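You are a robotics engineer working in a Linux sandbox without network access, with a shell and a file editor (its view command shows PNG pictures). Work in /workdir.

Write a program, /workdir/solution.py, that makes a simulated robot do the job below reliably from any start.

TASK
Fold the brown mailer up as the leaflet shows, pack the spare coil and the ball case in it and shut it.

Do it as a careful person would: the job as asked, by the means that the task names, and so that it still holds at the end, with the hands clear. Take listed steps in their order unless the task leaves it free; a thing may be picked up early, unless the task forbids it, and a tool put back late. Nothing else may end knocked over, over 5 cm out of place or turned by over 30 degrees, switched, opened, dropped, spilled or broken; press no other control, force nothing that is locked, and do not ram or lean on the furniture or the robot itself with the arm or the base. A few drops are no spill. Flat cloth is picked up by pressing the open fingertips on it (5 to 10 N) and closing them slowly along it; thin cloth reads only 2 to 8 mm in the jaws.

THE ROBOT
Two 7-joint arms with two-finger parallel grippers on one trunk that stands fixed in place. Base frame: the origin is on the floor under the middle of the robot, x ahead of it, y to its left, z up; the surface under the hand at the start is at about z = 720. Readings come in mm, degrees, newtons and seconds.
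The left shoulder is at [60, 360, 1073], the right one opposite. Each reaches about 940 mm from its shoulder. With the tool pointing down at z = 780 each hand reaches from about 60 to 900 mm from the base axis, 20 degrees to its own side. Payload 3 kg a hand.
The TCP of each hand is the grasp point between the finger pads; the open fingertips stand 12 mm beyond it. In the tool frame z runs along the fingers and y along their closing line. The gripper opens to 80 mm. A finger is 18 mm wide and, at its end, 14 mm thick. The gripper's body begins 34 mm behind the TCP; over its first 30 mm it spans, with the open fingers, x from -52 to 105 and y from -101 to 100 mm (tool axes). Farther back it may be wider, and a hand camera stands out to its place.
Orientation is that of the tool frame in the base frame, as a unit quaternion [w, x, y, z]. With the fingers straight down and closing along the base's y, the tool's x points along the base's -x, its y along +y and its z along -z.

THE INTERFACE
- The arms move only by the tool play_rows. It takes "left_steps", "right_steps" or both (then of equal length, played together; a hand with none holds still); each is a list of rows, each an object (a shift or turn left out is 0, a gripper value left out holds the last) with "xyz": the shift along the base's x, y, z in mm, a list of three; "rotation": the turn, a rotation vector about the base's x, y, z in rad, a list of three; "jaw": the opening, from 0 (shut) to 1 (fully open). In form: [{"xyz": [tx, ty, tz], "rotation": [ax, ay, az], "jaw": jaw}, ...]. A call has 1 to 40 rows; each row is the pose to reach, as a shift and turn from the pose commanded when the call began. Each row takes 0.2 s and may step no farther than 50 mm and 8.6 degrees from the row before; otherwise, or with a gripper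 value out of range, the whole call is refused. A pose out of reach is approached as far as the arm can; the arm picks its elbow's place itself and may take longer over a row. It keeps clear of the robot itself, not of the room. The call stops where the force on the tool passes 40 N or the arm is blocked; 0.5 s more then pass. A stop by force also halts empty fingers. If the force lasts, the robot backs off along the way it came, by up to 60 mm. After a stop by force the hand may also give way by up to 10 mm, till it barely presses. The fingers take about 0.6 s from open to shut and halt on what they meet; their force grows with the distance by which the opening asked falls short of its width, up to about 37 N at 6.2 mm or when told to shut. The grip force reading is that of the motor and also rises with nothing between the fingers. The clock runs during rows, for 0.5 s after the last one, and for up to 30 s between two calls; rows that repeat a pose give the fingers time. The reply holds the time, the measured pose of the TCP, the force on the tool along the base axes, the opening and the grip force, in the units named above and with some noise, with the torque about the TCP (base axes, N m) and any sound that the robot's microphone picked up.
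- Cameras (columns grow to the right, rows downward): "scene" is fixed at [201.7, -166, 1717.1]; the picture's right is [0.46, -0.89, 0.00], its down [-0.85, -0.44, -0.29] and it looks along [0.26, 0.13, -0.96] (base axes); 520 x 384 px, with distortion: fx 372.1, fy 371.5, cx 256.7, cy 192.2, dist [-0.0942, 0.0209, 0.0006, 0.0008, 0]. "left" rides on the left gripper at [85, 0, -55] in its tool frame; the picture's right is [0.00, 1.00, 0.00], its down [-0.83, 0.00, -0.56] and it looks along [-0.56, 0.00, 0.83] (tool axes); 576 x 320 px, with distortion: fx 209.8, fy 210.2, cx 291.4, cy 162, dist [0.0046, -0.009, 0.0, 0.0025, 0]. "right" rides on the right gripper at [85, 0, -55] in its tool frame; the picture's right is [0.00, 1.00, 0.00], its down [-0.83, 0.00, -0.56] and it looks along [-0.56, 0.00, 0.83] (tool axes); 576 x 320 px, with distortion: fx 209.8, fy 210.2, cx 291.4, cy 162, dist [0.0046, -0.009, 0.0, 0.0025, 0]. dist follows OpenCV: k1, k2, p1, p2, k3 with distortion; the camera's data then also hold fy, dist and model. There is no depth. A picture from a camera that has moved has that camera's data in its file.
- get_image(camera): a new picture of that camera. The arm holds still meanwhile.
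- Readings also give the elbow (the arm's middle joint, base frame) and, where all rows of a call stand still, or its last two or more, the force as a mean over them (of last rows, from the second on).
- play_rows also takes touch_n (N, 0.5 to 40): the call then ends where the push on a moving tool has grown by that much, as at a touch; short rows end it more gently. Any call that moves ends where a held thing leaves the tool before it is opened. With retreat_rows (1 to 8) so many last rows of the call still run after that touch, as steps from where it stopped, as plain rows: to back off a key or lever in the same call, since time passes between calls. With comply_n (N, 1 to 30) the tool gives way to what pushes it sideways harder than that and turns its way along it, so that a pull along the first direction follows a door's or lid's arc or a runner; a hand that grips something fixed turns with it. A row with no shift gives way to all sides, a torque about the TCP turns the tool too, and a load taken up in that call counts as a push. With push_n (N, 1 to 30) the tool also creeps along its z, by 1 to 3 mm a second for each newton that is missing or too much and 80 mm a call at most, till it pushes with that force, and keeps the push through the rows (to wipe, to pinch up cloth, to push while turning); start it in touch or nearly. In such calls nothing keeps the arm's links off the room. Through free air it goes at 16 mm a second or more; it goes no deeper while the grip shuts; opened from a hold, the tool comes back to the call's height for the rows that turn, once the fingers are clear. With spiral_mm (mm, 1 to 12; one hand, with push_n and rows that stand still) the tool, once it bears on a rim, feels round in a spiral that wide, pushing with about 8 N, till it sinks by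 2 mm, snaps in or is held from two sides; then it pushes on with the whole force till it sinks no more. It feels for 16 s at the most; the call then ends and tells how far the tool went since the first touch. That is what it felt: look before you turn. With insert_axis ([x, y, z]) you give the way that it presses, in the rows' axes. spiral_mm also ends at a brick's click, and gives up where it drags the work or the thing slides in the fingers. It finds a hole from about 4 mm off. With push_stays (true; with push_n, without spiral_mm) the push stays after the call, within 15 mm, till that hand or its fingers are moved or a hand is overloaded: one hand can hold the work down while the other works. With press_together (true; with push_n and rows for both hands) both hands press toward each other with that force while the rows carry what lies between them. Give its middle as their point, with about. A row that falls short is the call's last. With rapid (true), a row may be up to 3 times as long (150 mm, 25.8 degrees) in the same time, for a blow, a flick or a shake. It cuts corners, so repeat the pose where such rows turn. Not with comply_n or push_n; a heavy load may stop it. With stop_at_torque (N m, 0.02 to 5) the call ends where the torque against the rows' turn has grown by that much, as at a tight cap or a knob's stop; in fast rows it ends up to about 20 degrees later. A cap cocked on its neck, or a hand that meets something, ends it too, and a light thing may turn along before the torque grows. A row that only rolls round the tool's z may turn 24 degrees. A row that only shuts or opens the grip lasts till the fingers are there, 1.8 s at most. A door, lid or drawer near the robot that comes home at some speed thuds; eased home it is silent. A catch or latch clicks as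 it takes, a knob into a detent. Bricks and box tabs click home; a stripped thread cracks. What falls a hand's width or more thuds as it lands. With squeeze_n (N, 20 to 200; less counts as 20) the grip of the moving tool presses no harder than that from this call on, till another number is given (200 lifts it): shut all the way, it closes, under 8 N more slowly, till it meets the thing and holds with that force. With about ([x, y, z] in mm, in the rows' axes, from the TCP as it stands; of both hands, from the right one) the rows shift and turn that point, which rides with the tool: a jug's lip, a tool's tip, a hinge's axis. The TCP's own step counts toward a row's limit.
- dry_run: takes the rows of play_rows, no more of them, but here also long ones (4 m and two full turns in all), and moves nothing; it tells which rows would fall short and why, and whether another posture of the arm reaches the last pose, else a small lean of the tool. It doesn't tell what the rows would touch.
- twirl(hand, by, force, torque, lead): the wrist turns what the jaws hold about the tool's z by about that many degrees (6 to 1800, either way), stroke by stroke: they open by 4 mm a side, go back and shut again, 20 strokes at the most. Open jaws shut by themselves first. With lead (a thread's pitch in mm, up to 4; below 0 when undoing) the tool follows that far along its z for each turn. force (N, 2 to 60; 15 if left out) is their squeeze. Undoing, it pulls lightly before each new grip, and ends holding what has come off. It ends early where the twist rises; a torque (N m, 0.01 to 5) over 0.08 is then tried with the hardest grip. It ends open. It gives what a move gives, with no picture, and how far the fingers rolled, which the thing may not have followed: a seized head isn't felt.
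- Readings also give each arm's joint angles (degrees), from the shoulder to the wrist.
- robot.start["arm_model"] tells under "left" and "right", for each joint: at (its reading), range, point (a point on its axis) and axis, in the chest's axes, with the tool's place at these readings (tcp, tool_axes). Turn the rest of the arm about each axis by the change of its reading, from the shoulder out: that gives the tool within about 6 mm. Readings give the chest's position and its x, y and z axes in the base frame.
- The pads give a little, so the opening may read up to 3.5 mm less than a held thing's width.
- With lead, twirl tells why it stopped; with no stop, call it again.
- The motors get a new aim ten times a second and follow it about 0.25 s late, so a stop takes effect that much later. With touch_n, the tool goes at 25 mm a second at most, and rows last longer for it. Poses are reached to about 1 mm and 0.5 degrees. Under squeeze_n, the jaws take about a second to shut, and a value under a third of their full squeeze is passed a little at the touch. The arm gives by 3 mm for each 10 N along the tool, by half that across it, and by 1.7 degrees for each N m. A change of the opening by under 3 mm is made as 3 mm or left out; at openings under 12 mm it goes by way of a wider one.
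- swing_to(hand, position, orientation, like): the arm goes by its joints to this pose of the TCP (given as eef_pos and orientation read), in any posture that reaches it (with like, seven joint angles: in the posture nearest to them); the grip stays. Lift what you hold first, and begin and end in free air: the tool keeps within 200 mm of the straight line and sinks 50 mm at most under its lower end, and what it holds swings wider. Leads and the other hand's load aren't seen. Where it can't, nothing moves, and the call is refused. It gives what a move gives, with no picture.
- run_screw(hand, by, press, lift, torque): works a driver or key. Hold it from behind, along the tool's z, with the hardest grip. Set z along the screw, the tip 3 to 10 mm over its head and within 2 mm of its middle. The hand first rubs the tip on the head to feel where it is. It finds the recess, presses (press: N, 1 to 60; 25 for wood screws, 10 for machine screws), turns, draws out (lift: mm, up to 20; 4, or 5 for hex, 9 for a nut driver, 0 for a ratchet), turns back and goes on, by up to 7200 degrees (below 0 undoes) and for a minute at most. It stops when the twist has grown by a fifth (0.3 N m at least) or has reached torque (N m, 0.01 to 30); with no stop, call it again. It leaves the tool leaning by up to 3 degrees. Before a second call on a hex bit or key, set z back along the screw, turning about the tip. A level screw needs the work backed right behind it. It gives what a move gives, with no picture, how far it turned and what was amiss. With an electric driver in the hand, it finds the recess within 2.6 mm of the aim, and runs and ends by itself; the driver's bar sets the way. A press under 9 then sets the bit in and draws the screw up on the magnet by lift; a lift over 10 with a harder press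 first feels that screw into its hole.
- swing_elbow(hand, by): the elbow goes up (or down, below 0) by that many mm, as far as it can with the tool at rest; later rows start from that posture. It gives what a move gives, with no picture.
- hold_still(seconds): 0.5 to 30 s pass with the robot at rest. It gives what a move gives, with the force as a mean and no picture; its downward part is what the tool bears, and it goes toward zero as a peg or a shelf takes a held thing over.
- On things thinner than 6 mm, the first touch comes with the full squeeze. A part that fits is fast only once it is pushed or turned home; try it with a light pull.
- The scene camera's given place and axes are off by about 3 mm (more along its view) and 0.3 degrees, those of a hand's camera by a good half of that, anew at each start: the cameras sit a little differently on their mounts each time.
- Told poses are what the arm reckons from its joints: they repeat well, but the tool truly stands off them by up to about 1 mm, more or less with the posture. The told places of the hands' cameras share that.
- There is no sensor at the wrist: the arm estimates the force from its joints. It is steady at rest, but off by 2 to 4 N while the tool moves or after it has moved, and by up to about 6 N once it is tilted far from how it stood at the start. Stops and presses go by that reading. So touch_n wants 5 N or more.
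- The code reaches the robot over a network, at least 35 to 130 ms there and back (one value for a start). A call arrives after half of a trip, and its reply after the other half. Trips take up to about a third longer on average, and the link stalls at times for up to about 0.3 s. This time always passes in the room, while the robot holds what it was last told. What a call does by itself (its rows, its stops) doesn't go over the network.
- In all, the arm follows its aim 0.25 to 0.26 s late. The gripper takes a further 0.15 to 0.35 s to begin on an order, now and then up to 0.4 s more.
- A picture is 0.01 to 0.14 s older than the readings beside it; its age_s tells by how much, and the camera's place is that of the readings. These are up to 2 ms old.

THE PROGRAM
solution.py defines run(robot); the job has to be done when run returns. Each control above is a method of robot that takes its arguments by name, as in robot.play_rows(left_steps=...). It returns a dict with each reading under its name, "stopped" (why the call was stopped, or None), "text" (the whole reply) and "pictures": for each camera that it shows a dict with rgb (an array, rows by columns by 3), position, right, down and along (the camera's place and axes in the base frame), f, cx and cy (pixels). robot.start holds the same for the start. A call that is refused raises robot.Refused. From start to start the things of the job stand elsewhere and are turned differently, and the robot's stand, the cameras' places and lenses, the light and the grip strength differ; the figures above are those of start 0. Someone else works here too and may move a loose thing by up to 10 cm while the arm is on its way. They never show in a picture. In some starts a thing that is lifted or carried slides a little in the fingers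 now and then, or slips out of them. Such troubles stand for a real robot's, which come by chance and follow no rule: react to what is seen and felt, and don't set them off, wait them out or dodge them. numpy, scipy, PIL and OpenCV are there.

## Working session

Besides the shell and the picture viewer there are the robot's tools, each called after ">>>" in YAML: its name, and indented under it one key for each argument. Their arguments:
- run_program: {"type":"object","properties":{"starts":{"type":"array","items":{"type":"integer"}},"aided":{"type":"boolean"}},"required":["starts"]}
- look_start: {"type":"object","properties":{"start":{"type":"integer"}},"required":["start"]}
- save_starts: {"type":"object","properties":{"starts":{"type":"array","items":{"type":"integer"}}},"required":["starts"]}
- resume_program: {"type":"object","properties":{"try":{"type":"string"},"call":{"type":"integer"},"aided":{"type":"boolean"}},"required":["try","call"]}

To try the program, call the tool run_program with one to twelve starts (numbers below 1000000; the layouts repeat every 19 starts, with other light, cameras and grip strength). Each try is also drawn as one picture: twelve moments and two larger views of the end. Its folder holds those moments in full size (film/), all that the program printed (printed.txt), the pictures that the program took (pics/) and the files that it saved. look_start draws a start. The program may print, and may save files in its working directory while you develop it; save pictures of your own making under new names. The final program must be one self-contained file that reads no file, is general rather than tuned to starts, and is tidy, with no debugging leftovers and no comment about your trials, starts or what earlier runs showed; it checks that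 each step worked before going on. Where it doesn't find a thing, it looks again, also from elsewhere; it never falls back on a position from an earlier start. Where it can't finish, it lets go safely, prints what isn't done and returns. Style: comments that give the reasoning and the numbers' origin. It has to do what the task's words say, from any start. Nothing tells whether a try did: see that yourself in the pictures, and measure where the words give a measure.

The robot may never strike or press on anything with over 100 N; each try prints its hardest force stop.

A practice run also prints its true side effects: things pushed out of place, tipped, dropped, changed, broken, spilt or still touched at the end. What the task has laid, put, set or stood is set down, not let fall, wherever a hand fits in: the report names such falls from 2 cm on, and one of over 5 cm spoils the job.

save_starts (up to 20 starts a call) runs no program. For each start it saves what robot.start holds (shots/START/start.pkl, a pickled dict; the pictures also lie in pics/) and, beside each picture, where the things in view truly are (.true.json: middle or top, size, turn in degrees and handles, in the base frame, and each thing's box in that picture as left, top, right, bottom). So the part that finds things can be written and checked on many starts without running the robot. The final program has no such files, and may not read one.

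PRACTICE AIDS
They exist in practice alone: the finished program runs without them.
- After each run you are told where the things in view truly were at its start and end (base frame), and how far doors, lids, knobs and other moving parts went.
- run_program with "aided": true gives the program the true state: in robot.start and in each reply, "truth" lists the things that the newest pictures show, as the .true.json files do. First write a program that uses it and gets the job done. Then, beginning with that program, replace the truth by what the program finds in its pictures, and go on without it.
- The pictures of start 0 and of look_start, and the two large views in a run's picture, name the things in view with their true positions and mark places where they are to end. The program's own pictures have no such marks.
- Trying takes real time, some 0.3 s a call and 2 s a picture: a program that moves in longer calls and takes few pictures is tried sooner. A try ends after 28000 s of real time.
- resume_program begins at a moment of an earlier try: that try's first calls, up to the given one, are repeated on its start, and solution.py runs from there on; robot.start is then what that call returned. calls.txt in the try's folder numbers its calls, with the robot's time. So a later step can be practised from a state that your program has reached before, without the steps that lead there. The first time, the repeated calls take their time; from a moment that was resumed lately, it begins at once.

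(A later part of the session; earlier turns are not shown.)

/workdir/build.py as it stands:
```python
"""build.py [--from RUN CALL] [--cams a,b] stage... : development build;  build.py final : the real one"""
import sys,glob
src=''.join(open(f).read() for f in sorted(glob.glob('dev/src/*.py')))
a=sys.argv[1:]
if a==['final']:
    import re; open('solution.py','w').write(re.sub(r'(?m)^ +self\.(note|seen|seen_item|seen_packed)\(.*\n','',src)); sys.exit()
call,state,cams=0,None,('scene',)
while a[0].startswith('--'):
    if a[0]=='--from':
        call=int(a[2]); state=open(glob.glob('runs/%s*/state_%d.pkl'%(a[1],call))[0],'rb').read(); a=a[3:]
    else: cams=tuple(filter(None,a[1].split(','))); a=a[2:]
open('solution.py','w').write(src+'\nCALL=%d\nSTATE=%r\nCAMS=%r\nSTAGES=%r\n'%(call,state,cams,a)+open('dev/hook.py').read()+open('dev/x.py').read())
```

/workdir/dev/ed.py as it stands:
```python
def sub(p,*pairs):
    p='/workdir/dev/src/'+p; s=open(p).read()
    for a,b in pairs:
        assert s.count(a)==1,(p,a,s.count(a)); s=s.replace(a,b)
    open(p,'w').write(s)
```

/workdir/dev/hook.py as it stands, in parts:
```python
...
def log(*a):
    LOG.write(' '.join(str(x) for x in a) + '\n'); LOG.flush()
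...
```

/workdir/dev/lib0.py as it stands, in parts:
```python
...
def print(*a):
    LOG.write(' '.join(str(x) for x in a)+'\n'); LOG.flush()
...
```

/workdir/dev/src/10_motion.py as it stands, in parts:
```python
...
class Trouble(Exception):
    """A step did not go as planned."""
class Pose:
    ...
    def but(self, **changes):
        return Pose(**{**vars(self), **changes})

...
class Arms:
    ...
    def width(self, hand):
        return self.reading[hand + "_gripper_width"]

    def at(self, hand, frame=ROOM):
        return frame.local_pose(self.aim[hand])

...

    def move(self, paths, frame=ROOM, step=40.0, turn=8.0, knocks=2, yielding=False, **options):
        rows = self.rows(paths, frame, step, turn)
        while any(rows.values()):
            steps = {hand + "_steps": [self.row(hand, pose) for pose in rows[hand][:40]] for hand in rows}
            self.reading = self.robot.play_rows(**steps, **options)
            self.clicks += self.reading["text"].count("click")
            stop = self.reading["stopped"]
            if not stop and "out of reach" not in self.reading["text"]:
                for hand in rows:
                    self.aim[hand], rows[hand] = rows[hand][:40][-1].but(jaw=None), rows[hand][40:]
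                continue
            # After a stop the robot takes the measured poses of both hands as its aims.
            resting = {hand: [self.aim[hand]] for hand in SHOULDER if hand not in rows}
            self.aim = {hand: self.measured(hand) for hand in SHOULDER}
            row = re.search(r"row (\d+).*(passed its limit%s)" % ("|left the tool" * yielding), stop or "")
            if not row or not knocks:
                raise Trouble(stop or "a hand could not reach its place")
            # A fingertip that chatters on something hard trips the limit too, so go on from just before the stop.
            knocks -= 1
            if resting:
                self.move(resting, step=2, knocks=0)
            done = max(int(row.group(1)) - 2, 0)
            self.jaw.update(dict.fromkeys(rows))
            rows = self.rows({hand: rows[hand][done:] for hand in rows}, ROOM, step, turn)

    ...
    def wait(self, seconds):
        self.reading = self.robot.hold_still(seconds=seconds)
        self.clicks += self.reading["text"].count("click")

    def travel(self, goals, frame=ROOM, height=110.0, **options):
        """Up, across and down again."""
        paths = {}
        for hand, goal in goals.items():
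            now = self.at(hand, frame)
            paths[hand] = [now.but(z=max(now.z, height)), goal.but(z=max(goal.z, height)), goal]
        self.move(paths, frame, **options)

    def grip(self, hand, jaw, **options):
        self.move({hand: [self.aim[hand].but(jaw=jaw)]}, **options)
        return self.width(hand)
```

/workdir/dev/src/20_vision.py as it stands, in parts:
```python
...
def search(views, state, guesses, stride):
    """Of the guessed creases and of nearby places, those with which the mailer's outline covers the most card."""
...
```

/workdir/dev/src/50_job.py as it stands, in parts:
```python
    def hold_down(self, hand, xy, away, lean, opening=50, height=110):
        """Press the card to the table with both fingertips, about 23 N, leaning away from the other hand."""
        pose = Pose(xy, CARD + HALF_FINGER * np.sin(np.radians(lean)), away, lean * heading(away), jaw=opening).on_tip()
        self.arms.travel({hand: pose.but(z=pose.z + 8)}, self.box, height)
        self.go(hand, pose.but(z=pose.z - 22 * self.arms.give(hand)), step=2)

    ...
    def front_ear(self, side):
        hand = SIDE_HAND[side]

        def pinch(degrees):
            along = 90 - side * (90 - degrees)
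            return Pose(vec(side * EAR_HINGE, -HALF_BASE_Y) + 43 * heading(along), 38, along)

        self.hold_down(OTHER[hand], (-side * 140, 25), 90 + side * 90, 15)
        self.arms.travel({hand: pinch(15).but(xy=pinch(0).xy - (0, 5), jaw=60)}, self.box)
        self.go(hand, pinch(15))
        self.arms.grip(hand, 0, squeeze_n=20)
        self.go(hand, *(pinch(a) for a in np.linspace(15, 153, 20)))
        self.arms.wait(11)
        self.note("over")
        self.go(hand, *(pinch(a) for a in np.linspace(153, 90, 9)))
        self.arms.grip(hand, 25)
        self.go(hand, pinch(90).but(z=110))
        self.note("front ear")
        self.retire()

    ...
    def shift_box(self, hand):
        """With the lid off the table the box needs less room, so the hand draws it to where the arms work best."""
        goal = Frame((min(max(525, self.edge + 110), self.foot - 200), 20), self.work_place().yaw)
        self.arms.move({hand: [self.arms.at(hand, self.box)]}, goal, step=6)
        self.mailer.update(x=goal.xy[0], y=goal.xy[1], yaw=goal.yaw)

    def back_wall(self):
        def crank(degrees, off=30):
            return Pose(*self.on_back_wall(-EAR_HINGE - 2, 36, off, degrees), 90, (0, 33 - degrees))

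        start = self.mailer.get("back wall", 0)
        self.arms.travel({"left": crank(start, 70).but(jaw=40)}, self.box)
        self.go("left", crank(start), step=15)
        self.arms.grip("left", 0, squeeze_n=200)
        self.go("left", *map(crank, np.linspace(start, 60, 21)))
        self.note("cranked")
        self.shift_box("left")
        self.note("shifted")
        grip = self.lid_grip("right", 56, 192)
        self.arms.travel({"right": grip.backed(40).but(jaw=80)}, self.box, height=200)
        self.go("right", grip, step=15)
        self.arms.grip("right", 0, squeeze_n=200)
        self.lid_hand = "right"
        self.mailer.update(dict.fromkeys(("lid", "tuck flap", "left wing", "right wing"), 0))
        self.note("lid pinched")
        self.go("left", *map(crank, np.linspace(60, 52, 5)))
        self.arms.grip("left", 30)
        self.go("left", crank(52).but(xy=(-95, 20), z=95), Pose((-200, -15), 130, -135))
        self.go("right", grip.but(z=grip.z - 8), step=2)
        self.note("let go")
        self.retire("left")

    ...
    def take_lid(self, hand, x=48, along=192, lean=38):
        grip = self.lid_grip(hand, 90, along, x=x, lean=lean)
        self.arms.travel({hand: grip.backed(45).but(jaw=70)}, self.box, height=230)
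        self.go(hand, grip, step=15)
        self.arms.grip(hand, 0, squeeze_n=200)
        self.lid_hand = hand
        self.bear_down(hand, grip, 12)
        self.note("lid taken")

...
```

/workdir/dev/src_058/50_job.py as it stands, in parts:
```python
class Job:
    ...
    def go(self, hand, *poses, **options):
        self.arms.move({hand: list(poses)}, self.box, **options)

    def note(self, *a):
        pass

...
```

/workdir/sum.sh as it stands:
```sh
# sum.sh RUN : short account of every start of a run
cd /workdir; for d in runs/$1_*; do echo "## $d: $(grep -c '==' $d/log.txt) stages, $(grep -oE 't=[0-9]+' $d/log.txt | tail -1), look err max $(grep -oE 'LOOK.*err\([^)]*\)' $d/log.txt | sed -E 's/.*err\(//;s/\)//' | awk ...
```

```bash
cd /workdir && sh sum.sh 082 && tail -22 runs/082_start34/log.txt | cut -c1-260
```

```text
## runs/082_start30: 11 stages, t=945, look err max 2.2 2.5 0.7, looks 26, presses 0
   ! 69 ['stopped in row 9 (right hand): the force on the tool passed its limit at 40 N']
   ! 70 ['stopped in row 1 (right hand): the force on the tool passed its limit at 40 N']
71 t=120 trouble: stopped in row 1 (right hand): the force on the tool passed its limit at 40 N (the readings are from after the stop); the commanded pose is now the measured one: box(-1 0 0) liw=29 lwt=0 || l(
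   ! 273 ['stopped in row 4 (left hand): the held thing left the tool; the commanded pose is now the measured one']
   ! 287 ['heard: click, click']
   ! 342 ['heard: click, click']
384 PACKED case 0.65 [27.  -1.9 12.   0. ]
405 PACKED coil 0.68 [-25.1  -4.8  12.    0. ]
   ! 484 ['stopped in row 11 (left hand): the held thing left the tool; the commanded pose is now the measured one']
   ! 488 ['stopped in row 3 (left hand): the held thing left the tool; the commanded pose is now the measured one']
504 t=945 LOOK 0.97 (503 25 -92) err(-1.2 -2.1 -0.2) l=90/92 tf=90/88
## runs/082_start31: 11 stages, t=1025, look err max 1.8 3.2 0.7, looks 26, presses 0
   ! 42 ['stopped in row 4 (right hand): the force on the tool passed its limit at 40 N']
   ! 43 ['stopped in row 6 (right hand): the force on the tool passed its limit at 40 N']
44 t=64 trouble: stopped in row 6 (right hand): the force on the tool passed its limit at 40 N (the readings are from after the stop); the commanded pose is now the measured one: box(0 -1 0)  || l(-224 0 21) e(
67 t=104 trouble: the flap slipped off the finger: box(-2 0 0) liw=26 lwt=1 || l(-224 -1 45) e(0 -1 0) F(1 0 -2) w0 | r(37 1 16) e(-1 1 9) F(3 -4 24) w50 | 
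   ! 268 ['stopped in row 4 (left hand): the held thing left the tool; the commanded pose is now the measured one']
   ! 324 ['heard: click, click']
   ! 368 ['stopped in row 1 (right hand): the held thing left the tool; the commanded pose is now the measured one']
   ! 381 ['heard: click, click']
423 PACKED case 0.68 [27.9  0.4 12.   0. ]
432 t=800 trouble: the coil is not between the fingers: box(0 -1 0)  || l(-333 -56 18) e(0 0 0) F(2 0 -2) w0 | 
441 PACKED coil 0.00 [-262.8  -14.1    9.     0. ]
469 PACKED coil 0.71 [-24.2  -2.8  12.    0. ]
564 t=1025 LOOK 0.98 (513 26 -93) err(-0.7 -1.4 0.1) l=89/92 tf=90/88
## runs/082_start33: 11 stages, t=915, look err max 3.0 2.9 0.8, looks 25, presses 0
   ! 259 ['stopped in row 4 (left hand): the held thing left the tool; the commanded pose is now the measured one']
   ! 273 ['heard: click, click']
   ! 328 ['heard: click, click']
370 PACKED case 0.50 [27.6 -4.1 12.   0. ]
391 PACKED coil 0.67 [-24.3  -2.7  12.    0. ]
   ! 472 ['stopped in row 4 (left hand): the held thing left the tool; the commanded pose is now the measured one']
488 t=915 LOOK 0.98 (507 28 -92) err(0.4 -2.5 0.5) l=90/92 tf=90/88
## runs/082_start34: 4 stages, t=580, look err max 1.1 2.4 0.5, looks 19, presses 0
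   ! 107 ['stopped in row 3 (left hand): the force on the tool passed its limit at 40 N']
TROUBLE it did not work in 3 tries
341 t=580 trouble: box(1 1 0) z12 tilt13  || 
338 t=580 LOOK 0.89 (507 22 -92) err(0.7 1.3 -0.2) bw=-1/?
## runs/082_start35: 11 stages, t=974, look err max 2.3 2.2 1.2, looks 25, presses 0
   ! 305 ['heard: click, click']
   ! 369 ['heard: click, click']
411 PACKED case 0.67 [27.5 -3.1 12.   0. ]
441 PACKED coil 0.69 [-22.8  -1.   12.    0. ]
536 t=974 LOOK 1.00 (548 24 -92) err(1.2 -0.8 -0.1) l=86/92 tf=90/88
## runs/082_start37: 11 stages, t=60, look err max 2.9 4 0.6, looks 24, presses 0
   ! 243 ['stopped in row 4 (left hand): the held thing left the tool; the commanded pose is now the measured one']
   ! 299 ['heard: click, click']
   ! 354 ['heard: click, click']
396 PACKED case 0.68 [27.5 -7.7 12.   0. ]
417 PACKED coil 0.69 [-22.7  -4.3  12.    0. ]
512 t=949 LOOK 0.99 (518 25 -93) err(0.2 -1.6 -0.4) l=89/92 tf=90/88 rwt=60/87
248 t=447 LOOK 1.00 (496 22 -92) err(-0.7 2.2 -0.2) bw=-1/1
256 t=455 LOOK 0.99 (496 23 -92) err(-0.3 2.4 -0.3) bw=-1/?
261 t=466 cranked: box(-1 -29 0) z4 tilt4 bw=18 lbe=90 || l(-87 44 48) e(0 -1 1) F(0 1 2) w3 | 
263 t=468 shifted: box(-2 -29 0) z4 tilt4  || l(-88 44 48) e(-1 0 1) F(0 -1 0) w3 | 
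267 t=473 lid pinched: box(-1 -29 0) z4 tilt4  || l(-87 44 48) e(0 0 0) F(0 -1 0) w3 | r(48 160 160) e(0 0 0) F(0 1 0) w0 | 
272 t=482 let go: box(-1 -27 0) z4 tilt3 bw=3 lbe=86 || l(-200 -15 130) e(0 0 0) F(0 -2 0) w30 | r(48 160 153) e(0 0 0) F(1 1 2) w0 | 
276 t=486 LOOK 0.98 (496 22 -92) err(-0.4 1.6 -0.1) bw=-2/3
279 t=491 held: box(0 2 0)  || l(-140 0 17) e(0 0 8) F(-1 -5 22) w50 | r(49 188 153) e(0 0 1) F(2 0 0) w0 | 
288 t=510 alone: box(-1 2 0) z4 tilt3  || r(48 53 184) e(0 0 0) F(0 1 0) w0 | 
289 t=510 LOOK 0.98 (497 22 -92) err(-1.1 1.4 -0.1) bw=-2/3
297 t=518 LOOK 0.92 (497 23 -92) err(-0.3 1.1 -0.2) bw=-1/?
302 t=529 cranked: box(-2 -18 0) z2 tilt1 bw=36 lbe=90 || l(-87 44 48) e(0 0 1) F(0 -1 0) w3 | 
304 t=531 shifted: box(-1 -19 0) z2 tilt1  || l(-87 44 48) e(0 -1 1) F(0 -1 0) w3 | 
308 t=536 lid pinched: box(-1 -20 0) z2 tilt1  || l(-87 44 48) e(0 -1 1) F(-1 -1 0) w3 | r(48 160 160) e(0 0 0) F(0 1 1) w0 | 
313 t=544 let go: box(0 -17 0) z12 tilt13 bw=13 lbe=86 || l(-200 -15 130) e(0 0 0) F(-1 0 -1) w30 | r(48 160 152) e(0 0 0) F(-1 1 2) w0 | 
317 t=548 LOOK 0.93 (507 20 -92) err(-1.1 1.0 -0.1) bw=-3/13
320 t=554 held: box(-1 0 0)  || l(-140 0 17) e(0 0 8) F(0 -7 26) w50 | r(47 177 153) e(0 0 0) F(-1 0 0) w0 | 
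329 t=572 alone: box(-1 1 0) z12 tilt13  || r(48 52 184) e(0 0 0) F(0 2 1) w0 | 
330 t=572 LOOK 0.93 (507 20 -92) err(-0.9 1.3 0.0) bw=-3/13
338 t=580 LOOK 0.89 (507 22 -92) err(0.7 1.3 -0.2) bw=-1/?
TROUBLE it did not work in 3 tries
341 t=580 trouble: box(1 1 0) z12 tilt13  || 
```

View /workdir/runs/082_start34/film.png

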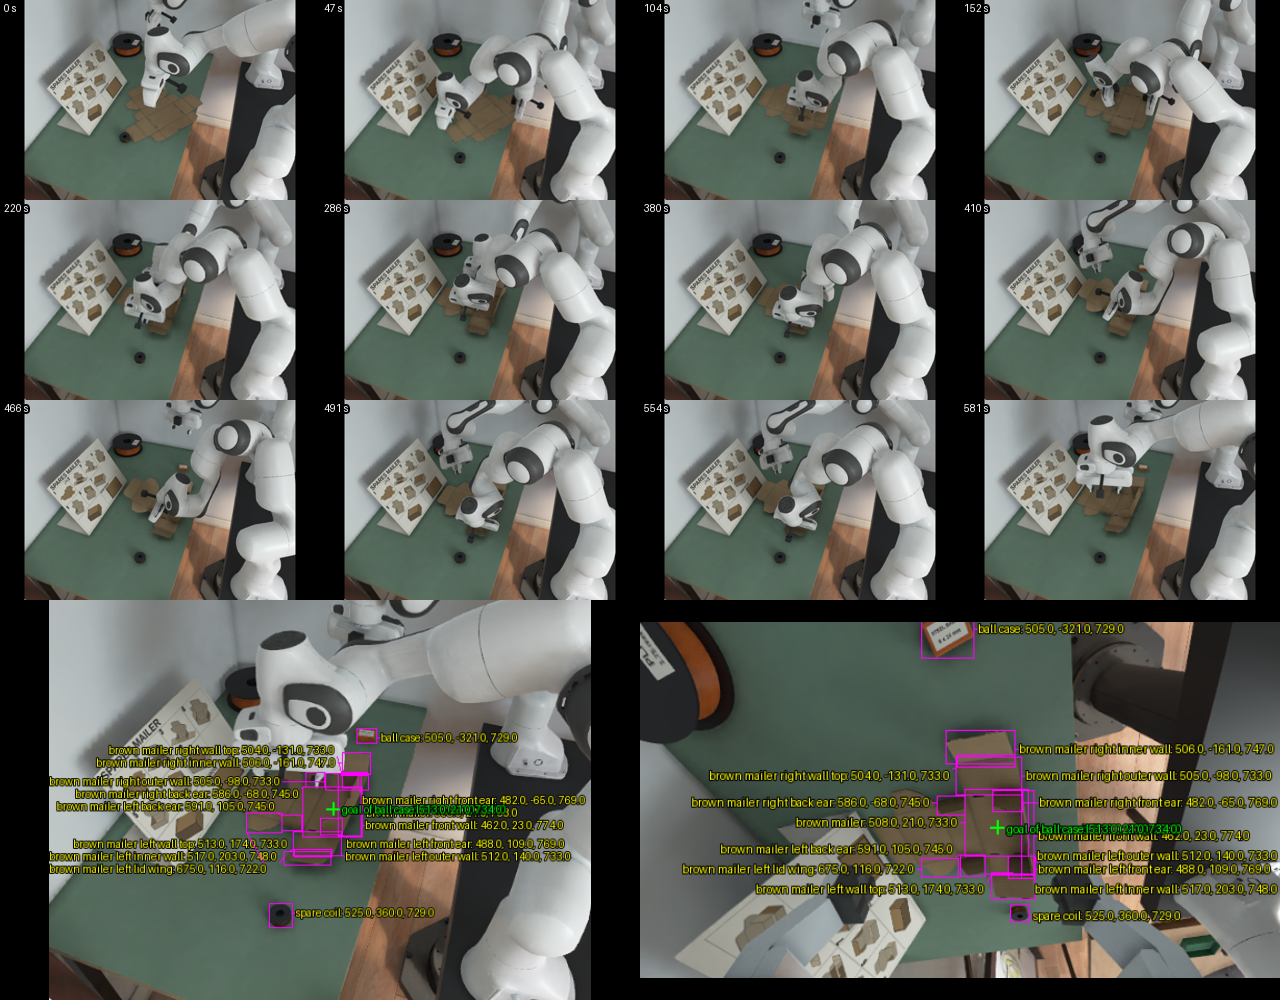

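```bash
cd /workdir && grep -nE "==|cranked|shifted|pinched|let go|held:|alone|back ear" runs/082_start34/log.txt | cut -c1-230 | head -24; for s in 30 31 33 35 37; do grep -E "cranked" runs/082_start$s/log.txt | cut -c1-200; done; for d in runs/081* runs/077*; do grep -E "cranked" $d/log.txt | cut -c1-200; done; sed -n 218,245p runs/082_start34/calls.txt | cut -c1-200
```

```text
10:== call 47 after 0
17:== call 87 after 1
24:== call 121 after 2
28:142 t=252 back ear: box(1 3 0) lbe=86 || l(-132 78 71) e(0 0 0) F(-1 0 -1) w0 | r(46 80 17) e(0 2 10) F(0 -2 23) w50 | 
33:170 t=308 back ear: box(0 4 0) rbe=86 || l(-47 80 17) e(0 2 10) F(-3 -4 21) w50 | r(133 78 71) e(0 0 0) F(0 -1 1) w0 | 
41:== call 215 after 3
42:220 t=404 cranked: box(-1 -29 0) z4 tilt4 bw=15 lbe=90 || l(-87 44 48) e(0 -1 0) F(0 0 0) w3 | 
43:222 t=405 shifted: box(-1 -30 0) z5 tilt5  || l(-87 44 48) e(0 -1 1) F(0 0 0) w3 | 
44:226 t=410 lid pinched: box(-1 -30 0) z5 tilt4 bw=12 || l(-87 44 48) e(0 0 0) F(-1 0 0) w3 | r(48 160 161) e(0 0 0) F(2 2 2) w0 | 
45:231 t=419 let go: box(-2 -27 0) z1 tilt1 bw=1 lbe=86 || l(-200 -15 130) e(0 0 0) F(-1 -1 0) w30 | r(48 160 153) e(0 0 0) F(0 1 0) w0 | 
47:238 t=428 held: box(0 1 0)  || l(-140 0 18) e(0 0 9) F(-1 -6 24) w50 | r(50 189 153) e(0 0 1) F(1 -1 2) w0 | 
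48:247 t=447 alone: box(-1 2 0) z1 tilt1  || r(48 53 184) e(0 0 0) F(0 -1 2) w0 | 
51:261 t=466 cranked: box(-1 -29 0) z4 tilt4 bw=18 lbe=90 || l(-87 44 48) e(0 -1 1) F(0 1 2) w3 | 
52:263 t=468 shifted: box(-2 -29 0) z4 tilt4  || l(-88 44 48) e(-1 0 1) F(0 -1 0) w3 | 
53:267 t=473 lid pinched: box(-1 -29 0) z4 tilt4  || l(-87 44 48) e(0 0 0) F(0 -1 0) w3 | r(48 160 160) e(0 0 0) F(0 1 0) w0 | 
54:272 t=482 let go: box(-1 -27 0) z4 tilt3 bw=3 lbe=86 || l(-200 -15 130) e(0 0 0) F(0 -2 0) w30 | r(48 160 153) e(0 0 0) F(1 1 2) w0 | 
56:279 t=491 held: box(0 2 0)  || l(-140 0 17) e(0 0 8) F(-1 -5 22) w50 | r(49 188 153) e(0 0 1) F(2 0 0) w0 | 
57:288 t=510 alone: box(-1 2 0) z4 tilt3  || r(48 53 184) e(0 0 0) F(0 1 0) w0 | 
60:302 t=529 cranked: box(-2 -18 0) z2 tilt1 bw=36 lbe=90 || l(-87 44 48) e(0 0 1) F(0 -1 0) w3 | 
61:304 t=531 shifted: box(-1 -19 0) z2 tilt1  || l(-87 44 48) e(0 -1 1) F(0 -1 0) w3 | 
62:308 t=536 lid pinched: box(-1 -20 0) z2 tilt1  || l(-87 44 48) e(0 -1 1) F(-1 -1 0) w3 | r(48 160 160) e(0 0 0) F(0 1 1) w0 | 
63:313 t=544 let go: box(0 -17 0) z12 tilt13 bw=13 lbe=86 || l(-200 -15 130) e(0 0 0) F(-1 0 -1) w30 | r(48 160 152) e(0 0 0) F(-1 1 2) w0 | 
65:320 t=554 held: box(-1 0 0)  || l(-140 0 17) e(0 0 8) F(0 -7 26) w50 | r(47 177 153) e(0 0 0) F(-1 0 0) w0 | 
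66:329 t=572 alone: box(-1 1 0) z12 tilt13  || r(48 52 184) e(0 0 0) F(0 2 1) w0 | 
232 t=451 cranked: box(-2 -5 0) bw=56 lbe=90 || l(-87 44 48) e(0 -1 1) F(1 1 2) w3 | 
227 t=436 cranked: box(-1 -1 0) bw=59 lbe=90 || l(-87 44 49) e(0 0 1) F(0 -1 0) w3 | 
218 t=426 cranked: box(-1 -7 1) bw=54 lbe=90 || l(-87 44 49) e(0 0 2) F(1 0 5) w3 | 
219 t=430 cranked: box(-1 0 0) z2 tilt1 bw=58 lbe=90 || l(-87 44 49) e(0 0 1) F(-2 -1 1) w2 | 
202 t=409 cranked: box(0 -1 0) bw=59 lbe=90 || l(-87 44 48) e(0 0 1) F(0 0 1) w2 | 
222 t=438 cranked: box(-2 -1 0) bw=59 lbe=90 || l(-87 44 48) e(0 -1 1) F(0 0 0) w3 | 
223 t=434 cranked: box(-2 0 1) z1 tilt1 bw=58 lbe=90 || l(-87 44 49) e(0 -1 1) F(-2 -2 3) w2 | 
190 t=376 cranked: box(-2 -7 0) bw=52 lbe=90 || l(-87 44 49) e(0 -1 1) F(0 2 0) w3 | 
206 t=410 cranked: box(-1 -1 0) bw=59 lbe=90 || l(-87 44 48) e(0 -1 0) F(2 -2 3) w3 | 
189 t=372 cranked: box(-2 -6 0) bw=52 lbe=90 || l(-87 44 48) e(0 0 1) F(1 1 0) w3 | 
192 t=395 cranked: box(-1 -1 0) z1 tilt1 bw=58 lbe=90 || l(-86 44 48) e(1 0 0) F(-1 1 0) w3 | 
204 t=390 cranked: box(-2 -1 1) bw=57 || l(-87 44 48) e(0 0 0) F(-1 0 3) w3 | 
219 t=419 cranked: box(-1 -2 0) bw=56 lbe=89 || l(-87 44 48) e(0 0 1) F(0 -2 2) w3 | 
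219 t=429 cranked: box(-2 -3 1) bw=56 lbe=90 || l(-87 44 48) e(0 0 1) F(1 1 3) w3 | 
219 t=435 cranked: box(-2 0 0) z1 tilt1 bw=58 lbe=89 || l(-87 44 48) e(0 -1 1) F(-1 -1 0) w2 | 
260 t=501 cranked: box(-3 2 0) z1 tilt1 bw=61 lbe=90 low=0 lwt=1 l=1 tf=1 || l(-87 44 48) e(0 0 0) F(0 -1 1) w2 | 
218 399.0 s play_rows
219 403.8 s play_rows
220 403.8 s get_image
221 405.4 s play_rows
222 405.4 s get_image
223 407.8 s play_rows
224 408.9 s play_rows
225 410.3 s play_rows
226 410.3 s get_image
227 411.9 s play_rows
228 413.2 s play_rows
229 417.8 s play_rows
230 419.1 s play_rows
231 419.1 s get_image
232 419.9 s play_rows
233 421.7 s swing_to
234 423.2 s play_rows
235 423.2 s get_image
236 426.2 s play_rows
237 428.5 s play_rows
238 428.6 s get_image
239 432.7 s play_rows
240 435.5 s play_rows
241 438.2 s play_rows
242 440.6 s play_rows
243 442.9 s play_rows
244 444.3 s play_rows
245 446.3 s swing_to
```

```bash
cd /workdir && python3 - <<'E'
import glob,re,collections
W=collections.defaultdict(collections.Counter)
for f in glob.glob('runs/08[12]_*/log.txt')+glob.glob('runs/077_*/log.txt'):
    for l in open(f):
        m=re.match(r'\d+ t=\d+ (lid pinched|lid taken|raised|flap over|cranked|over):',l)
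        if m: W[m.group(1)][tuple(re.findall(r' w(\d+) ',l))]+=1
for k,v in W.items(): print(k,dict(v))
E
grep -E "^(4[0-9]|6[0-9]|7[0-2]) |!" runs/082_start31/log.txt | cut -c1-220 | head -14; echo; grep -E "^(5[0-9]|6[0-9]|7[0-9]|8[0-9]) " runs/082_start30/log.txt | cut -c1-220; echo; grep -E "^(42[0-9]|43[0-9]|44[0-9]|45[0-9]) " runs/082_start31/log.txt | cut -c1-220
```

```text
over {('50', '0'): 32, ('0', '50'): 13, ('5', '50'): 3, ('49', '5'): 2, ('0', '3'): 11, ('3', '0'): 11, ('6', '50'): 12, ('50', '5'): 1, ('1', '50'): 1, ('51', '6'): 2, ('0', '49'): 2, ('6', '48'): 1, ('50', '6'): 8, ('0', '2'): 4, ('2', '0'): 4, ('52', '6'): 1, ('49', '6'): 2}
cranked {('3',): 14, ('2',): 5}
lid pinched {('3', '3'): 11, ('2', '3'): 1, ('2', '2'): 4, ('3', '0'): 3}
raised {('3', '3'): 22, ('2', '2'): 8}
lid taken {('3',): 44, ('2',): 16}
flap over {('3',): 11, ('2',): 4}
41 t=61 loaded 1.2: box(-1 -1 0)  || l(-225 0 13) e(-6 0 0) F(-15 1 0) w0 | r(37 0 16) e(2 0 9) F(9 -7 25) w50 | 
   ! 42 ['stopped in row 4 (right hand): the force on the tool passed its limit at 40 N']
   ! 43 ['stopped in row 6 (right hand): the force on the tool passed its limit at 40 N']
44 t=64 trouble: stopped in row 6 (right hand): the force on the tool passed its limit at 40 N (the readings are from after the stop); the commanded pose is now the measured one: box(0 -1 0)  || l(-224 0 21) e(0 0 0) F(0
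61 t=92 loaded 1.0: box(-1 0 0)  || l(-225 0 13) e(-6 0 0) F(-17 2 -1) w0 | r(37 0 16) e(3 0 9) F(10 -8 26) w50 | 
64 t=101 lift: box(-2 0 0) liw=49 lwt=13 || l(-195 0 61) e(-1 0 0) F(-3 1 -2) w0 | r(37 1 16) e(2 1 10) F(9 -7 26) w50 | 
67 t=104 trouble: the flap slipped off the finger: box(-2 0 0) liw=26 lwt=1 || l(-224 -1 45) e(0 -1 0) F(1 0 -2) w0 | r(37 1 16) e(-1 1 9) F(3 -4 24) w50 | 
   ! 268 ['stopped in row 4 (left hand): the held thing left the tool; the commanded pose is now the measured one']
   ! 324 ['heard: click, click']
   ! 368 ['stopped in row 1 (right hand): the held thing left the tool; the commanded pose is now the measured one']
   ! 381 ['heard: click, click']

53 t=87 loaded 0.1: box(-1 0 0)  || l(-224 0 14) e(-6 0 0) F(-17 0 0) w0 | r(37 0 16) e(3 0 10) F(11 -7 26) w50 | 
56 t=96 lift: box(-1 0 0) liw=57 lwt=3 || l(-196 0 65) e(-3 0 5) F(-9 -1 10) w0 | r(37 0 16) e(3 0 10) F(10 -5 25) w50 | 
65 t=109 LOOK 1.01 (527 22 -92) err(-1.2 -0.7 -0.2) liw=29/29
71 t=120 trouble: stopped in row 1 (right hand): the force on the tool passed its limit at 40 N (the readings are from after the stop); the commanded pose is now the measured one: box(-1 0 0) liw=29 lwt=0 || l(-37 0 18) 
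80 t=132 LOOK 1.01 (527 22 -92) err(-1.4 -0.1 -0.1) riw=-1/-0
89 t=149 loaded -1.7: box(-1 0 0)  || l(-37 1 17) e(-3 1 11) F(-10 -8 27) w50 | r(222 0 13) e(7 0 0) F(16 1 3) w0 | 

421 t=784 LOOK 0.98 (503 26 -92) err(-0.0 -0.7 0.3)
423 PACKED case 0.68 [27.9  0.4 12.   0. ]
428 ITEM coil 0.89 0.85 (461 360 26) err(-0.8 -0.4 85)
431 t=800 held 0.0:  || l(-333 -56 18) e(0 0 0) F(2 0 -2) w0 | 
432 t=800 trouble: the coil is not between the fingers: box(0 -1 0)  || l(-333 -56 18) e(0 0 0) F(2 0 -2) w0 | 
439 t=808 LOOK 0.99 (503 26 -92) err(-0.2 -0.6 0.3)
441 PACKED coil 0.00 [-262.8  -14.1    9.     0. ]
452 ITEM coil 0.90 0.75 (500 290 16) err(-0.6 -0.5 -70)
455 t=828 held 49.0:  || l(-264 -14 18) e(0 0 0) F(0 1 0) w49 | 
459 t=836 low: box(0 -1 0)  || l(-24 -3 34) e(0 0 0) F(1 -1 -3) w49 | 
```

```bash
cd /workdir && python3 - <<'E'
import glob,re
n=0
for f in sorted(glob.glob('runs/*/log.txt')):
    L=open(f).read().split('\n')
    if not any('survey' in l for l in L): continue
    n+=1
    for l in L:
        m=re.search(r'slid: box\((-?\d+) (-?\d+) (-?\d+)\)',l)
        if m and max(abs(int(v)) for v in m.groups())>9: print(f[5:-8],l[:90])
        if 'trouble' in l and not re.search('flap|40 N|tool',l): print(f[5:-8],l[:110])
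        m=re.search(r'ITEM (\w+) (\S+) (\S+) .*err\((\S+) (\S+)',l)
        if m and max(abs(float(v)) for v in m.groups()[3:])>5: print(f[5:-8],l[:110])
print(n)
E
grep -c . runs/082_start35/log.txt; grep -E "ITEM|survey|slid|held [0-9]" runs/082_start35/log.txt runs/082_start37/log.txt| cut -c1-130
```

```text
062_start17 28 t=32 trouble: box(13 1 0)  || l(22 45 15) e(0 0 0) F(3 -1 0) w80 | r(353 -62 330) e(0 0 0) F(0 1 -1) w80 | 
062_start4 29 t=52 trouble: box(-49 78 -152)  || l(-240 -16 330) e(0 -1 0) F(2 -1 2) w80 | r(240 -15 330) e(0 0 0) F(0 -3
063_start17 29 t=34 trouble: box(39 3 2)  || l(-52 -1 15) e(0 0 0) F(2 1 1) w64 | r(482 96 330) e(0 0 0) F(0 0 -2) w80 | 
067_start16 98 t=174 trouble: a hand could not reach its place: box(2 4 0) z2 tilt2  || l(21 98 16) e(0 0 0) F(2 7 17) w50
067_start16 121 t=213 trouble: a hand could not reach its place: box(2 5 -1)  || l(21 99 16) e(0 0 0) F(1 7 19) w50 | r(26
067_start16 142 t=252 trouble: a hand could not reach its place: box(1 4 0)  || l(21 98 16) e(0 0 0) F(-1 4 20) w50 | r(26
067_start16 154 t=267 trouble: box(1 0 0) riw=29 || 
067_start17 199 t=368 trouble: stopped in row 9 (right hand): the arm was blocked (forearm on something outside); the comm
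067_start17 204 t=372 trouble: box(0 0 0)  || l(-56 79 60) e(0 0 0) F(2 1 0) w70 | r(120 76 52) e(0 0 0) F(-1 0 -1) w20 | 
067_start3 155 t=315 trouble: stopped in row 1 (right hand): the arm was blocked (forearm on something outside); the comm
067_start3 160 t=319 trouble: box(1 2 0)  || l(-55 80 60) e(0 0 0) F(1 2 -1) w70 | r(122 76 50) e(0 0 0) F(2 -1 0) w20 | 
068_start16 240 t=487 trouble: a hand could not reach its place: box(-1 0 0) bw=59 lbe=90 || l(-87 44 48) e(0 0 0) F(2 0 -
068_start16 245 t=491 trouble: box(-1 0 0) z19 tilt21 bw=21 lbe=86 || l(-87 24 88) e(0 0 0) F(2 0 -2) w22 | r(85 174 210) 
068_start17 221 t=408 trouble: box(1 0 0)  || 
072_start19 465 t=879 trouble: box(-5 -1 3) z2 tilt1  || l(-51 50 192) e(1 1 3) F(1 1 8) w3 | 
072_start25 343 ITEM case 0.92 0.43 (592 -323 102) err(-9.4 3.4 -90)
072_start25 347 ITEM case 0.90 0.44 (592 -323 102) err(-9.3 3.3 -90)
072_start25 350 t=661 trouble: the case could not be made out from close by: box(-1 -1 0)  || r(354 69 142) e(0 0 0) F(0 -
072_start32 12 t=14 trouble: the case is not between the fingers: box(2 2 0)  || r(115 250 18) e(0 0 0) F(0 0 1) w0 | 
072_start32 290 t=540 trouble: box(19 -44 0) z3 tilt2 lfe=80 liw=62 || r(53 39 190) e(-1 0 1) F(1 0 4) w3 | 
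072_start36 400 t=747 trouble: box(-1 -2 -1)  || r(50 50 191) e(0 0 2) F(0 0 6) w2 | 
077_start19 511 t=921 trouble: box(-2 0 0) l=54 tf=56 || 
082_start31 432 t=800 trouble: the coil is not between the fingers: box(0 -1 0)  || l(-333 -56 18) e(0 0 0) F(2 0 -2) w0 |
082_start34 341 t=580 trouble: box(1 1 0) z12 tilt13  || 
32
110
runs/082_start35/log.txt:6 t=6 survey 0.82 1.00 [0.99, 0.91]:  || 
runs/082_start35/log.txt:8 ITEM case 0.96 0.63 (795 -177 13) err(-0.1 -0.3 5)
runs/082_start35/log.txt:11 t=15 held 40.9:  || r(-86 -199 18) e(0 -1 0) F(0 1 0) w41 | 
runs/082_start35/log.txt:26 t=42 slid: box(-5 6 3)  || l(88 228 14) e(0 0 0) F(-2 1 1) w0 | r(-148 -71 14) e(1 0 0) F(0 0 -1) w0 |
runs/082_start35/log.txt:38 t=63 slid: box(0 3 2)  || l(-150 64 13) e(0 0 0) F(0 -2 0) w0 | r(150 -64 14) e(0 0 0) F(0 1 -1) w0 | 
runs/082_start35/log.txt:395 ITEM case 0.95 0.65 (580 -320 16) err(-1.2 1.2 1)
runs/082_start35/log.txt:398 t=740 held 39.9:  || r(344 53 18) e(0 0 0) F(-1 0 0) w40 | 
runs/082_start35/log.txt:416 ITEM coil 0.96 0.95 (892 383 18) err(1.0 -1.1 45)
runs/082_start35/log.txt:419 t=771 held 49.0:  || l(-370 336 19) e(0 0 0) F(-1 -1 -2) w49 | 
runs/082_start35/log.txt:425 ITEM coil 0.87 0.90 (660 360 15) err(1.6 -1.0 48)
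runs/082_start35/log.txt:428 t=784 held 49.3:  || l(-340 108 18) e(0 0 0) F(-1 0 1) w49 | 
runs/082_start37/log.txt:6 t=6 survey 0.73 0.93 [0.98, 0.83]:  || 
runs/082_start37/log.txt:11 t=23 slid: box(8 8 -4)  || l(150 -71 14) e(0 0 0) F(-1 0 1) w0 | r(-88 227 13) e(1 -1 0) F(2 2 0) w0 |
runs/082_start37/log.txt:23 t=46 slid: box(0 5 -2)  || l(-150 -63 14) e(0 0 0) F(1 0 0) w0 | r(149 63 13) e(0 0 0) F(1 -3 0) w0 | 
runs/082_start37/log.txt:380 ITEM case 0.83 0.90 (705 -295 25) err(-3.3 -1.4 0)
runs/082_start37/log.txt:383 t=725 held 39.9:  || r(312 214 17) e(0 1 0) F(1 -1 1) w40 | 
runs/082_start37/log.txt:401 ITEM coil 0.89 0.85 (577 362 15) err(-0.8 1.0 -81)
runs/082_start37/log.txt:404 t=757 held 49.3:  || l(-340 60 18) e(0 0 0) F(0 0 0) w49 | 
```

```bash
cd /workdir && python3 - <<'E'
import sys; sys.path.insert(0,'dev')
from ed import sub
sub('50_job.py',
('''        start = self.mailer.get("back wall", 0)
        self.arms.travel({"left": crank(start, 70).but(jaw=40)}, self.box)
        self.go("left", crank(start), step=15)
        self.arms.grip("left", 0, squeeze_n=200)
        self.go("left", *map(crank, np.linspace(start, 60, 21)))
        self.note("cranked")
        self.shift_box("left")
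''','''        start = self.mailer.get("back wall", 0)
        self.hold_down("right", (125, 0), 0, 25)
        self.arms.travel({"left": crank(start, 70).but(jaw=40)}, self.box)
        self.go("left", crank(start), step=15)
        self.arms.pinch("left")
        self.go("left", *map(crank, np.linspace(start, 60, 21)))
        self.note("cranked %.1f" % self.arms.reading["left_finger_force"])
        self.arms.wait(4)
        self.go("right", self.arms.at("right", self.box).but(z=60), Pose((170, 0), 130, 0, (25, 0)), step=15)
        self.note("unheld")
        self.shift_box("left")
'''),
('''        self.arms.grip("right", 0, squeeze_n=200)
        self.lid_hand = "right"''','''        self.arms.pinch("right")
        self.lid_hand = "right"'''),
('''        self.arms.grip(hand, 0, squeeze_n=20)
''','''        self.arms.pinch(hand, 20)
'''),
('''        self.arms.grip(hand, 0, squeeze_n=200)
        self.lid_hand = hand''','''        self.arms.pinch(hand)
        self.lid_hand = hand'''))
sub('10_motion.py',
('''        self.move({hand: [self.aim[hand].but(jaw=jaw)]}, **options)
        return self.width(hand)
''','''        self.move({hand: [self.aim[hand].but(jaw=jaw)]}, **options)
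        return self.width(hand)

    def pinch(self, hand, force=200):
        if self.grip(hand, 0, squeeze_n=force) < 1:
            raise Trouble("there is no card between the fingers")
'''),
('self.move(resting, step=2, knocks=0)','self.move(resting, step=2, knocks=knocks)'),
('knocks=2, yielding','knocks=3, yielding'))
E
python3 build.py --from 082_start34 215 '4:5'
```

```text
(no output)
```

>>> resume_program:
  try: "082_start34"
  call: 215
  aided: true

```text
start 34: the program ran to its end; ended at 460 s after 38 calls; force stops 1, the hardest at 40 N; side effects: spares flap is still touched; picture: runs/083_start34/film.png
truly, at the start (base frame, mm): brown mailer middle [491.0, 86.0, 721.0], turned -125.0 degrees; spare coil middle [633.0, 281.0, 729.0], turned -51.0 degrees; brown mailer inside top [494.0, 84.0, 723.0], turned -125.0 degrees; ball case middle [600.0, -195.0, 729.0], turned -172.0 degrees; brown mailer left front ear middle [487.0, 222.0, 721.0], turned to -0.0 degrees (shut 90.0, open 0.0); brown mailer left outer wall middle [560.0, 183.0, 721.0], turned to -0.0 degrees (shut 90.0, open 0.0); brown mailer left wall top middle [579.0, 211.0, 721.0], turned to 0.0 degrees (shut 90.0, open 0.0); brown mailer left inner wall middle [599.0, 238.0, 721.0], turned to 0.0 degrees (shut 90.0, open 0.0); brown mailer front wall middle [423.0, 134.0, 721.0], turned to 0.0 degrees (shut 90.0, open 0.0); brown mailer left back ear middle [620.0, 127.0, 721.0], turned to 0.0 degrees (shut 90.0, open 0.0); brown mailer right lid wing middle [568.0, -90.0, 721.0], turned to 0.0 degrees (shut 90.0, open 0.0); brown mailer tuck flap middle [688.0, -54.0, 721.0], turned to -0.0 degrees (shut 90.0, open 0.0); brown mailer back wall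 middle [559.0, 38.0, 721.0], turned to -0.0 degrees (shut 90.0, open 0.0); brown mailer right front ear middle [362.0, 45.0, 721.0], turned to -0.0 degrees (shut 90.0, open 0.0); brown mailer lid middle [625.0, -9.0, 721.0], turned to -0.0 degrees (shut 90.0, open 0.0); brown mailer right outer wall middle [422.0, -11.0, 721.0], turned to -0.0 degrees (shut 90.0, open 0.0)
truly, at the end (base frame, mm): brown mailer middle [503.0, 21.0, 721.0], turned -92.0 degrees; spare coil middle [525.0, 360.0, 729.0], turned -51.0 degrees; brown mailer inside top [507.0, 21.0, 723.0], turned -92.0 degrees; ball case middle [505.0, -321.0, 729.0], turned -172.0 degrees; brown mailer tuck flap middle [555.0, 19.0, 910.0], turned to -3.1 degrees (shut 90.0, open 0.0); brown mailer right lid wing middle [555.0, -80.0, 833.0], turned to 0.7 degrees (shut 90.0, open 0.0); brown mailer lid middle [559.0, 19.0, 833.0], turned to 10.3 degrees (shut 90.0, open 0.0); brown mailer right back ear middle [533.0, -67.0, 753.0], turned to 85.6 degrees (shut 90.0, open 0.0); brown mailer back wall middle [559.0, 19.0, 752.0], turned to 83.3 degrees (shut 90.0, open 0.0); brown mailer left lid wing middle [562.0, 118.0, 833.0], turned to 0.6 degrees (shut 90.0, open 0.0); brown mailer right front ear middle [469.0, -65.0, 752.0], turned to 85.3 degrees (shut 90.0, open 0.0); brown mailer front wall middle [449.0, 23.0, 752.0], turned to 87.3 degrees (shut 90.0, open 0.0); brown mailer right outer wall middle [499.0, -98.0, 721.0], turned to 0.0 degrees (shut 90.0, open 0.0); brown mailer left back ear middle [538.0, 106.0, 753.0], turned to 85.8 degrees (shut 90.0, open 0.0); brown mailer right wall top middle [498.0, -132.0, 722.0], turned to 1.1 degrees (shut 90.0, open 0.0); brown mailer right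 inner wall middle [497.0, -161.0, 736.0], turned to 28.2 degrees (shut 90.0, open 0.0)
truly, parts that move: brown mailer left front ear turns from 90 (shut) to 0 (open) degrees: -0 at the start, -30.1 to 143.7 on the way, 85.5 at the end; brown mailer left outer wall turns from 90 (shut) to 0 (open) degrees: -0 at the start, -1.6 to 1 on the way, 0 at the end; brown mailer left wall top turns from 90 (shut) to 0 (open) degrees: 0 at the start, -0.3 to 4.6 on the way, 1.2 at the end; brown mailer left inner wall turns from 90 (shut) to 0 (open) degrees: 0 at the start, 0 to 56.4 on the way, 28.8 at the end; brown mailer front wall turns from 90 (shut) to 0 (open) degrees: 0 at the start, -0.1 to 147.5 on the way, 87.3 at the end; brown mailer left back ear turns from 90 (shut) to 0 (open) degrees: 0 at the start, 0 to 144.5 on the way, 85.8 at the end; brown mailer right lid wing turns from 90 (shut) to 0 (open) degrees: 0 at the start, 0 to 0.8 on the way, 0.7 at the end; brown mailer tuck flap turns from 90 (shut) to 0 (open) degrees: -0 at the start, -4.6 to 7.1 on the way, -3.1 at the end
```

```bash
cd /workdir && cat runs/083*/log.txt | cut -c1-220
```

```text
222 t=409 cranked 21.2: box(-1 -1 1) z1 tilt1 bw=54 lbe=88 || l(-88 45 48) e(-1 1 1) F(0 5 -1) w3 | r(129 1 17) e(-1 1 8) F(-2 -2 23) w50 | 
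225 t=416 unheld: box(0 -3 1) z1 tilt1  || l(-87 44 48) e(0 0 1) F(0 1 0) w3 | r(170 0 130) e(0 0 0) F(-1 0 1) w50 | 
227 t=418 shifted: box(-1 -4 1) z1 tilt1  || l(-87 44 48) e(0 -1 1) F(-1 -1 0) w3 | r(175 -15 130) e(0 0 0) F(-1 0 1) w50 | 
231 t=423 lid pinched: box(-1 -4 1)  || l(-87 44 48) e(0 0 0) F(0 -1 0) w3 | r(48 159 160) e(0 0 0) F(0 1 2) w3 | 
236 t=431 let go: box(-1 -22 0) z5 tilt5 bw=38 lbe=86 l=6 tf=7 || l(-200 -15 130) e(0 0 0) F(0 -1 0) w30 | r(48 160 153) e(0 0 0) F(2 1 2) w3 | 
240 t=435 LOOK 0.80 (501 19 -92) err(-2.4 2.1 0.5) bw=45/38
243 t=440 held: box(-2 2 0) z4 tilt1 bw=44 lwt=4 || l(-140 1 18) e(0 1 9) F(0 -4 26) w50 | r(46 181 151) e(-1 -2 -2) F(-2 -3 1) w3 | 
252 t=460 alone: box(-2 2 0) bw=83 l=10 tf=-3 || r(48 54 194) e(0 2 6) F(0 2 15) w3 | 
253 t=460 LOOK 0.99 (502 23 -92) err(1.5 1.2 -0.3) bw=86/83
== call 253 after 4
```

```bash
cd /workdir && for d in runs/082* runs/081*; do echo $d $(grep -oE "press [0-9] [0-9]+ [0-9.]+" $d/log.txt | tr '\n' ';') $(grep cranked $d/log.txt | grep -oE "bw=[0-9]+"); done; grep -rhoE "finger_force[^,]*" runs/082_start34/pics/*.json 2>/dev/null | head -3; ls runs/082_start34/pics | head -5
```

```text
runs/082_start30 press 2 8 9.7;press 4 7 10.0; bw=56
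runs/082_start31 press 0 15 9.0;press 0 26 9.0;press 0 43 9.0;press 2 11 9.6;press 4 10 9.6; bw=59
runs/082_start33 press 2 8 10.3;press 4 8 10.3; bw=54
runs/082_start34 bw=15 bw=18 bw=36
runs/082_start35 press 0 19 8.8;press 0 22 9.1;press 0 42 8.8;press 2 10 9.4;press 4 10 9.4; bw=58
runs/082_start37 press 0 10 9.4;press 0 20 9.1;press 0 26 9.1;press 2 10 9.4;press 4 10 9.4; bw=59
runs/081_start21 press 2 11 9.6;press 4 10 9.6; bw=59
runs/081_start23 press 2 8 9.8;press 4 7 9.5; bw=58
runs/081_start24 press 0 7 10.6;press 2 10 9.4;press 4 7 10.3; bw=52
runs/081_start27 press 2 9 9.6;press 4 13 9.2; bw=59
runs/081_start28 press 0 6 11.0;press 2 8 9.8;press 2 7 10.5;press 4 10 9.5; bw=52
runs/081_start29 press 0 8 10.4;press 2 13 9.4;press 4 8 10.1; bw=58
000_left.json
000_left.png
000_right.json
000_right.png
000_scene.json
```

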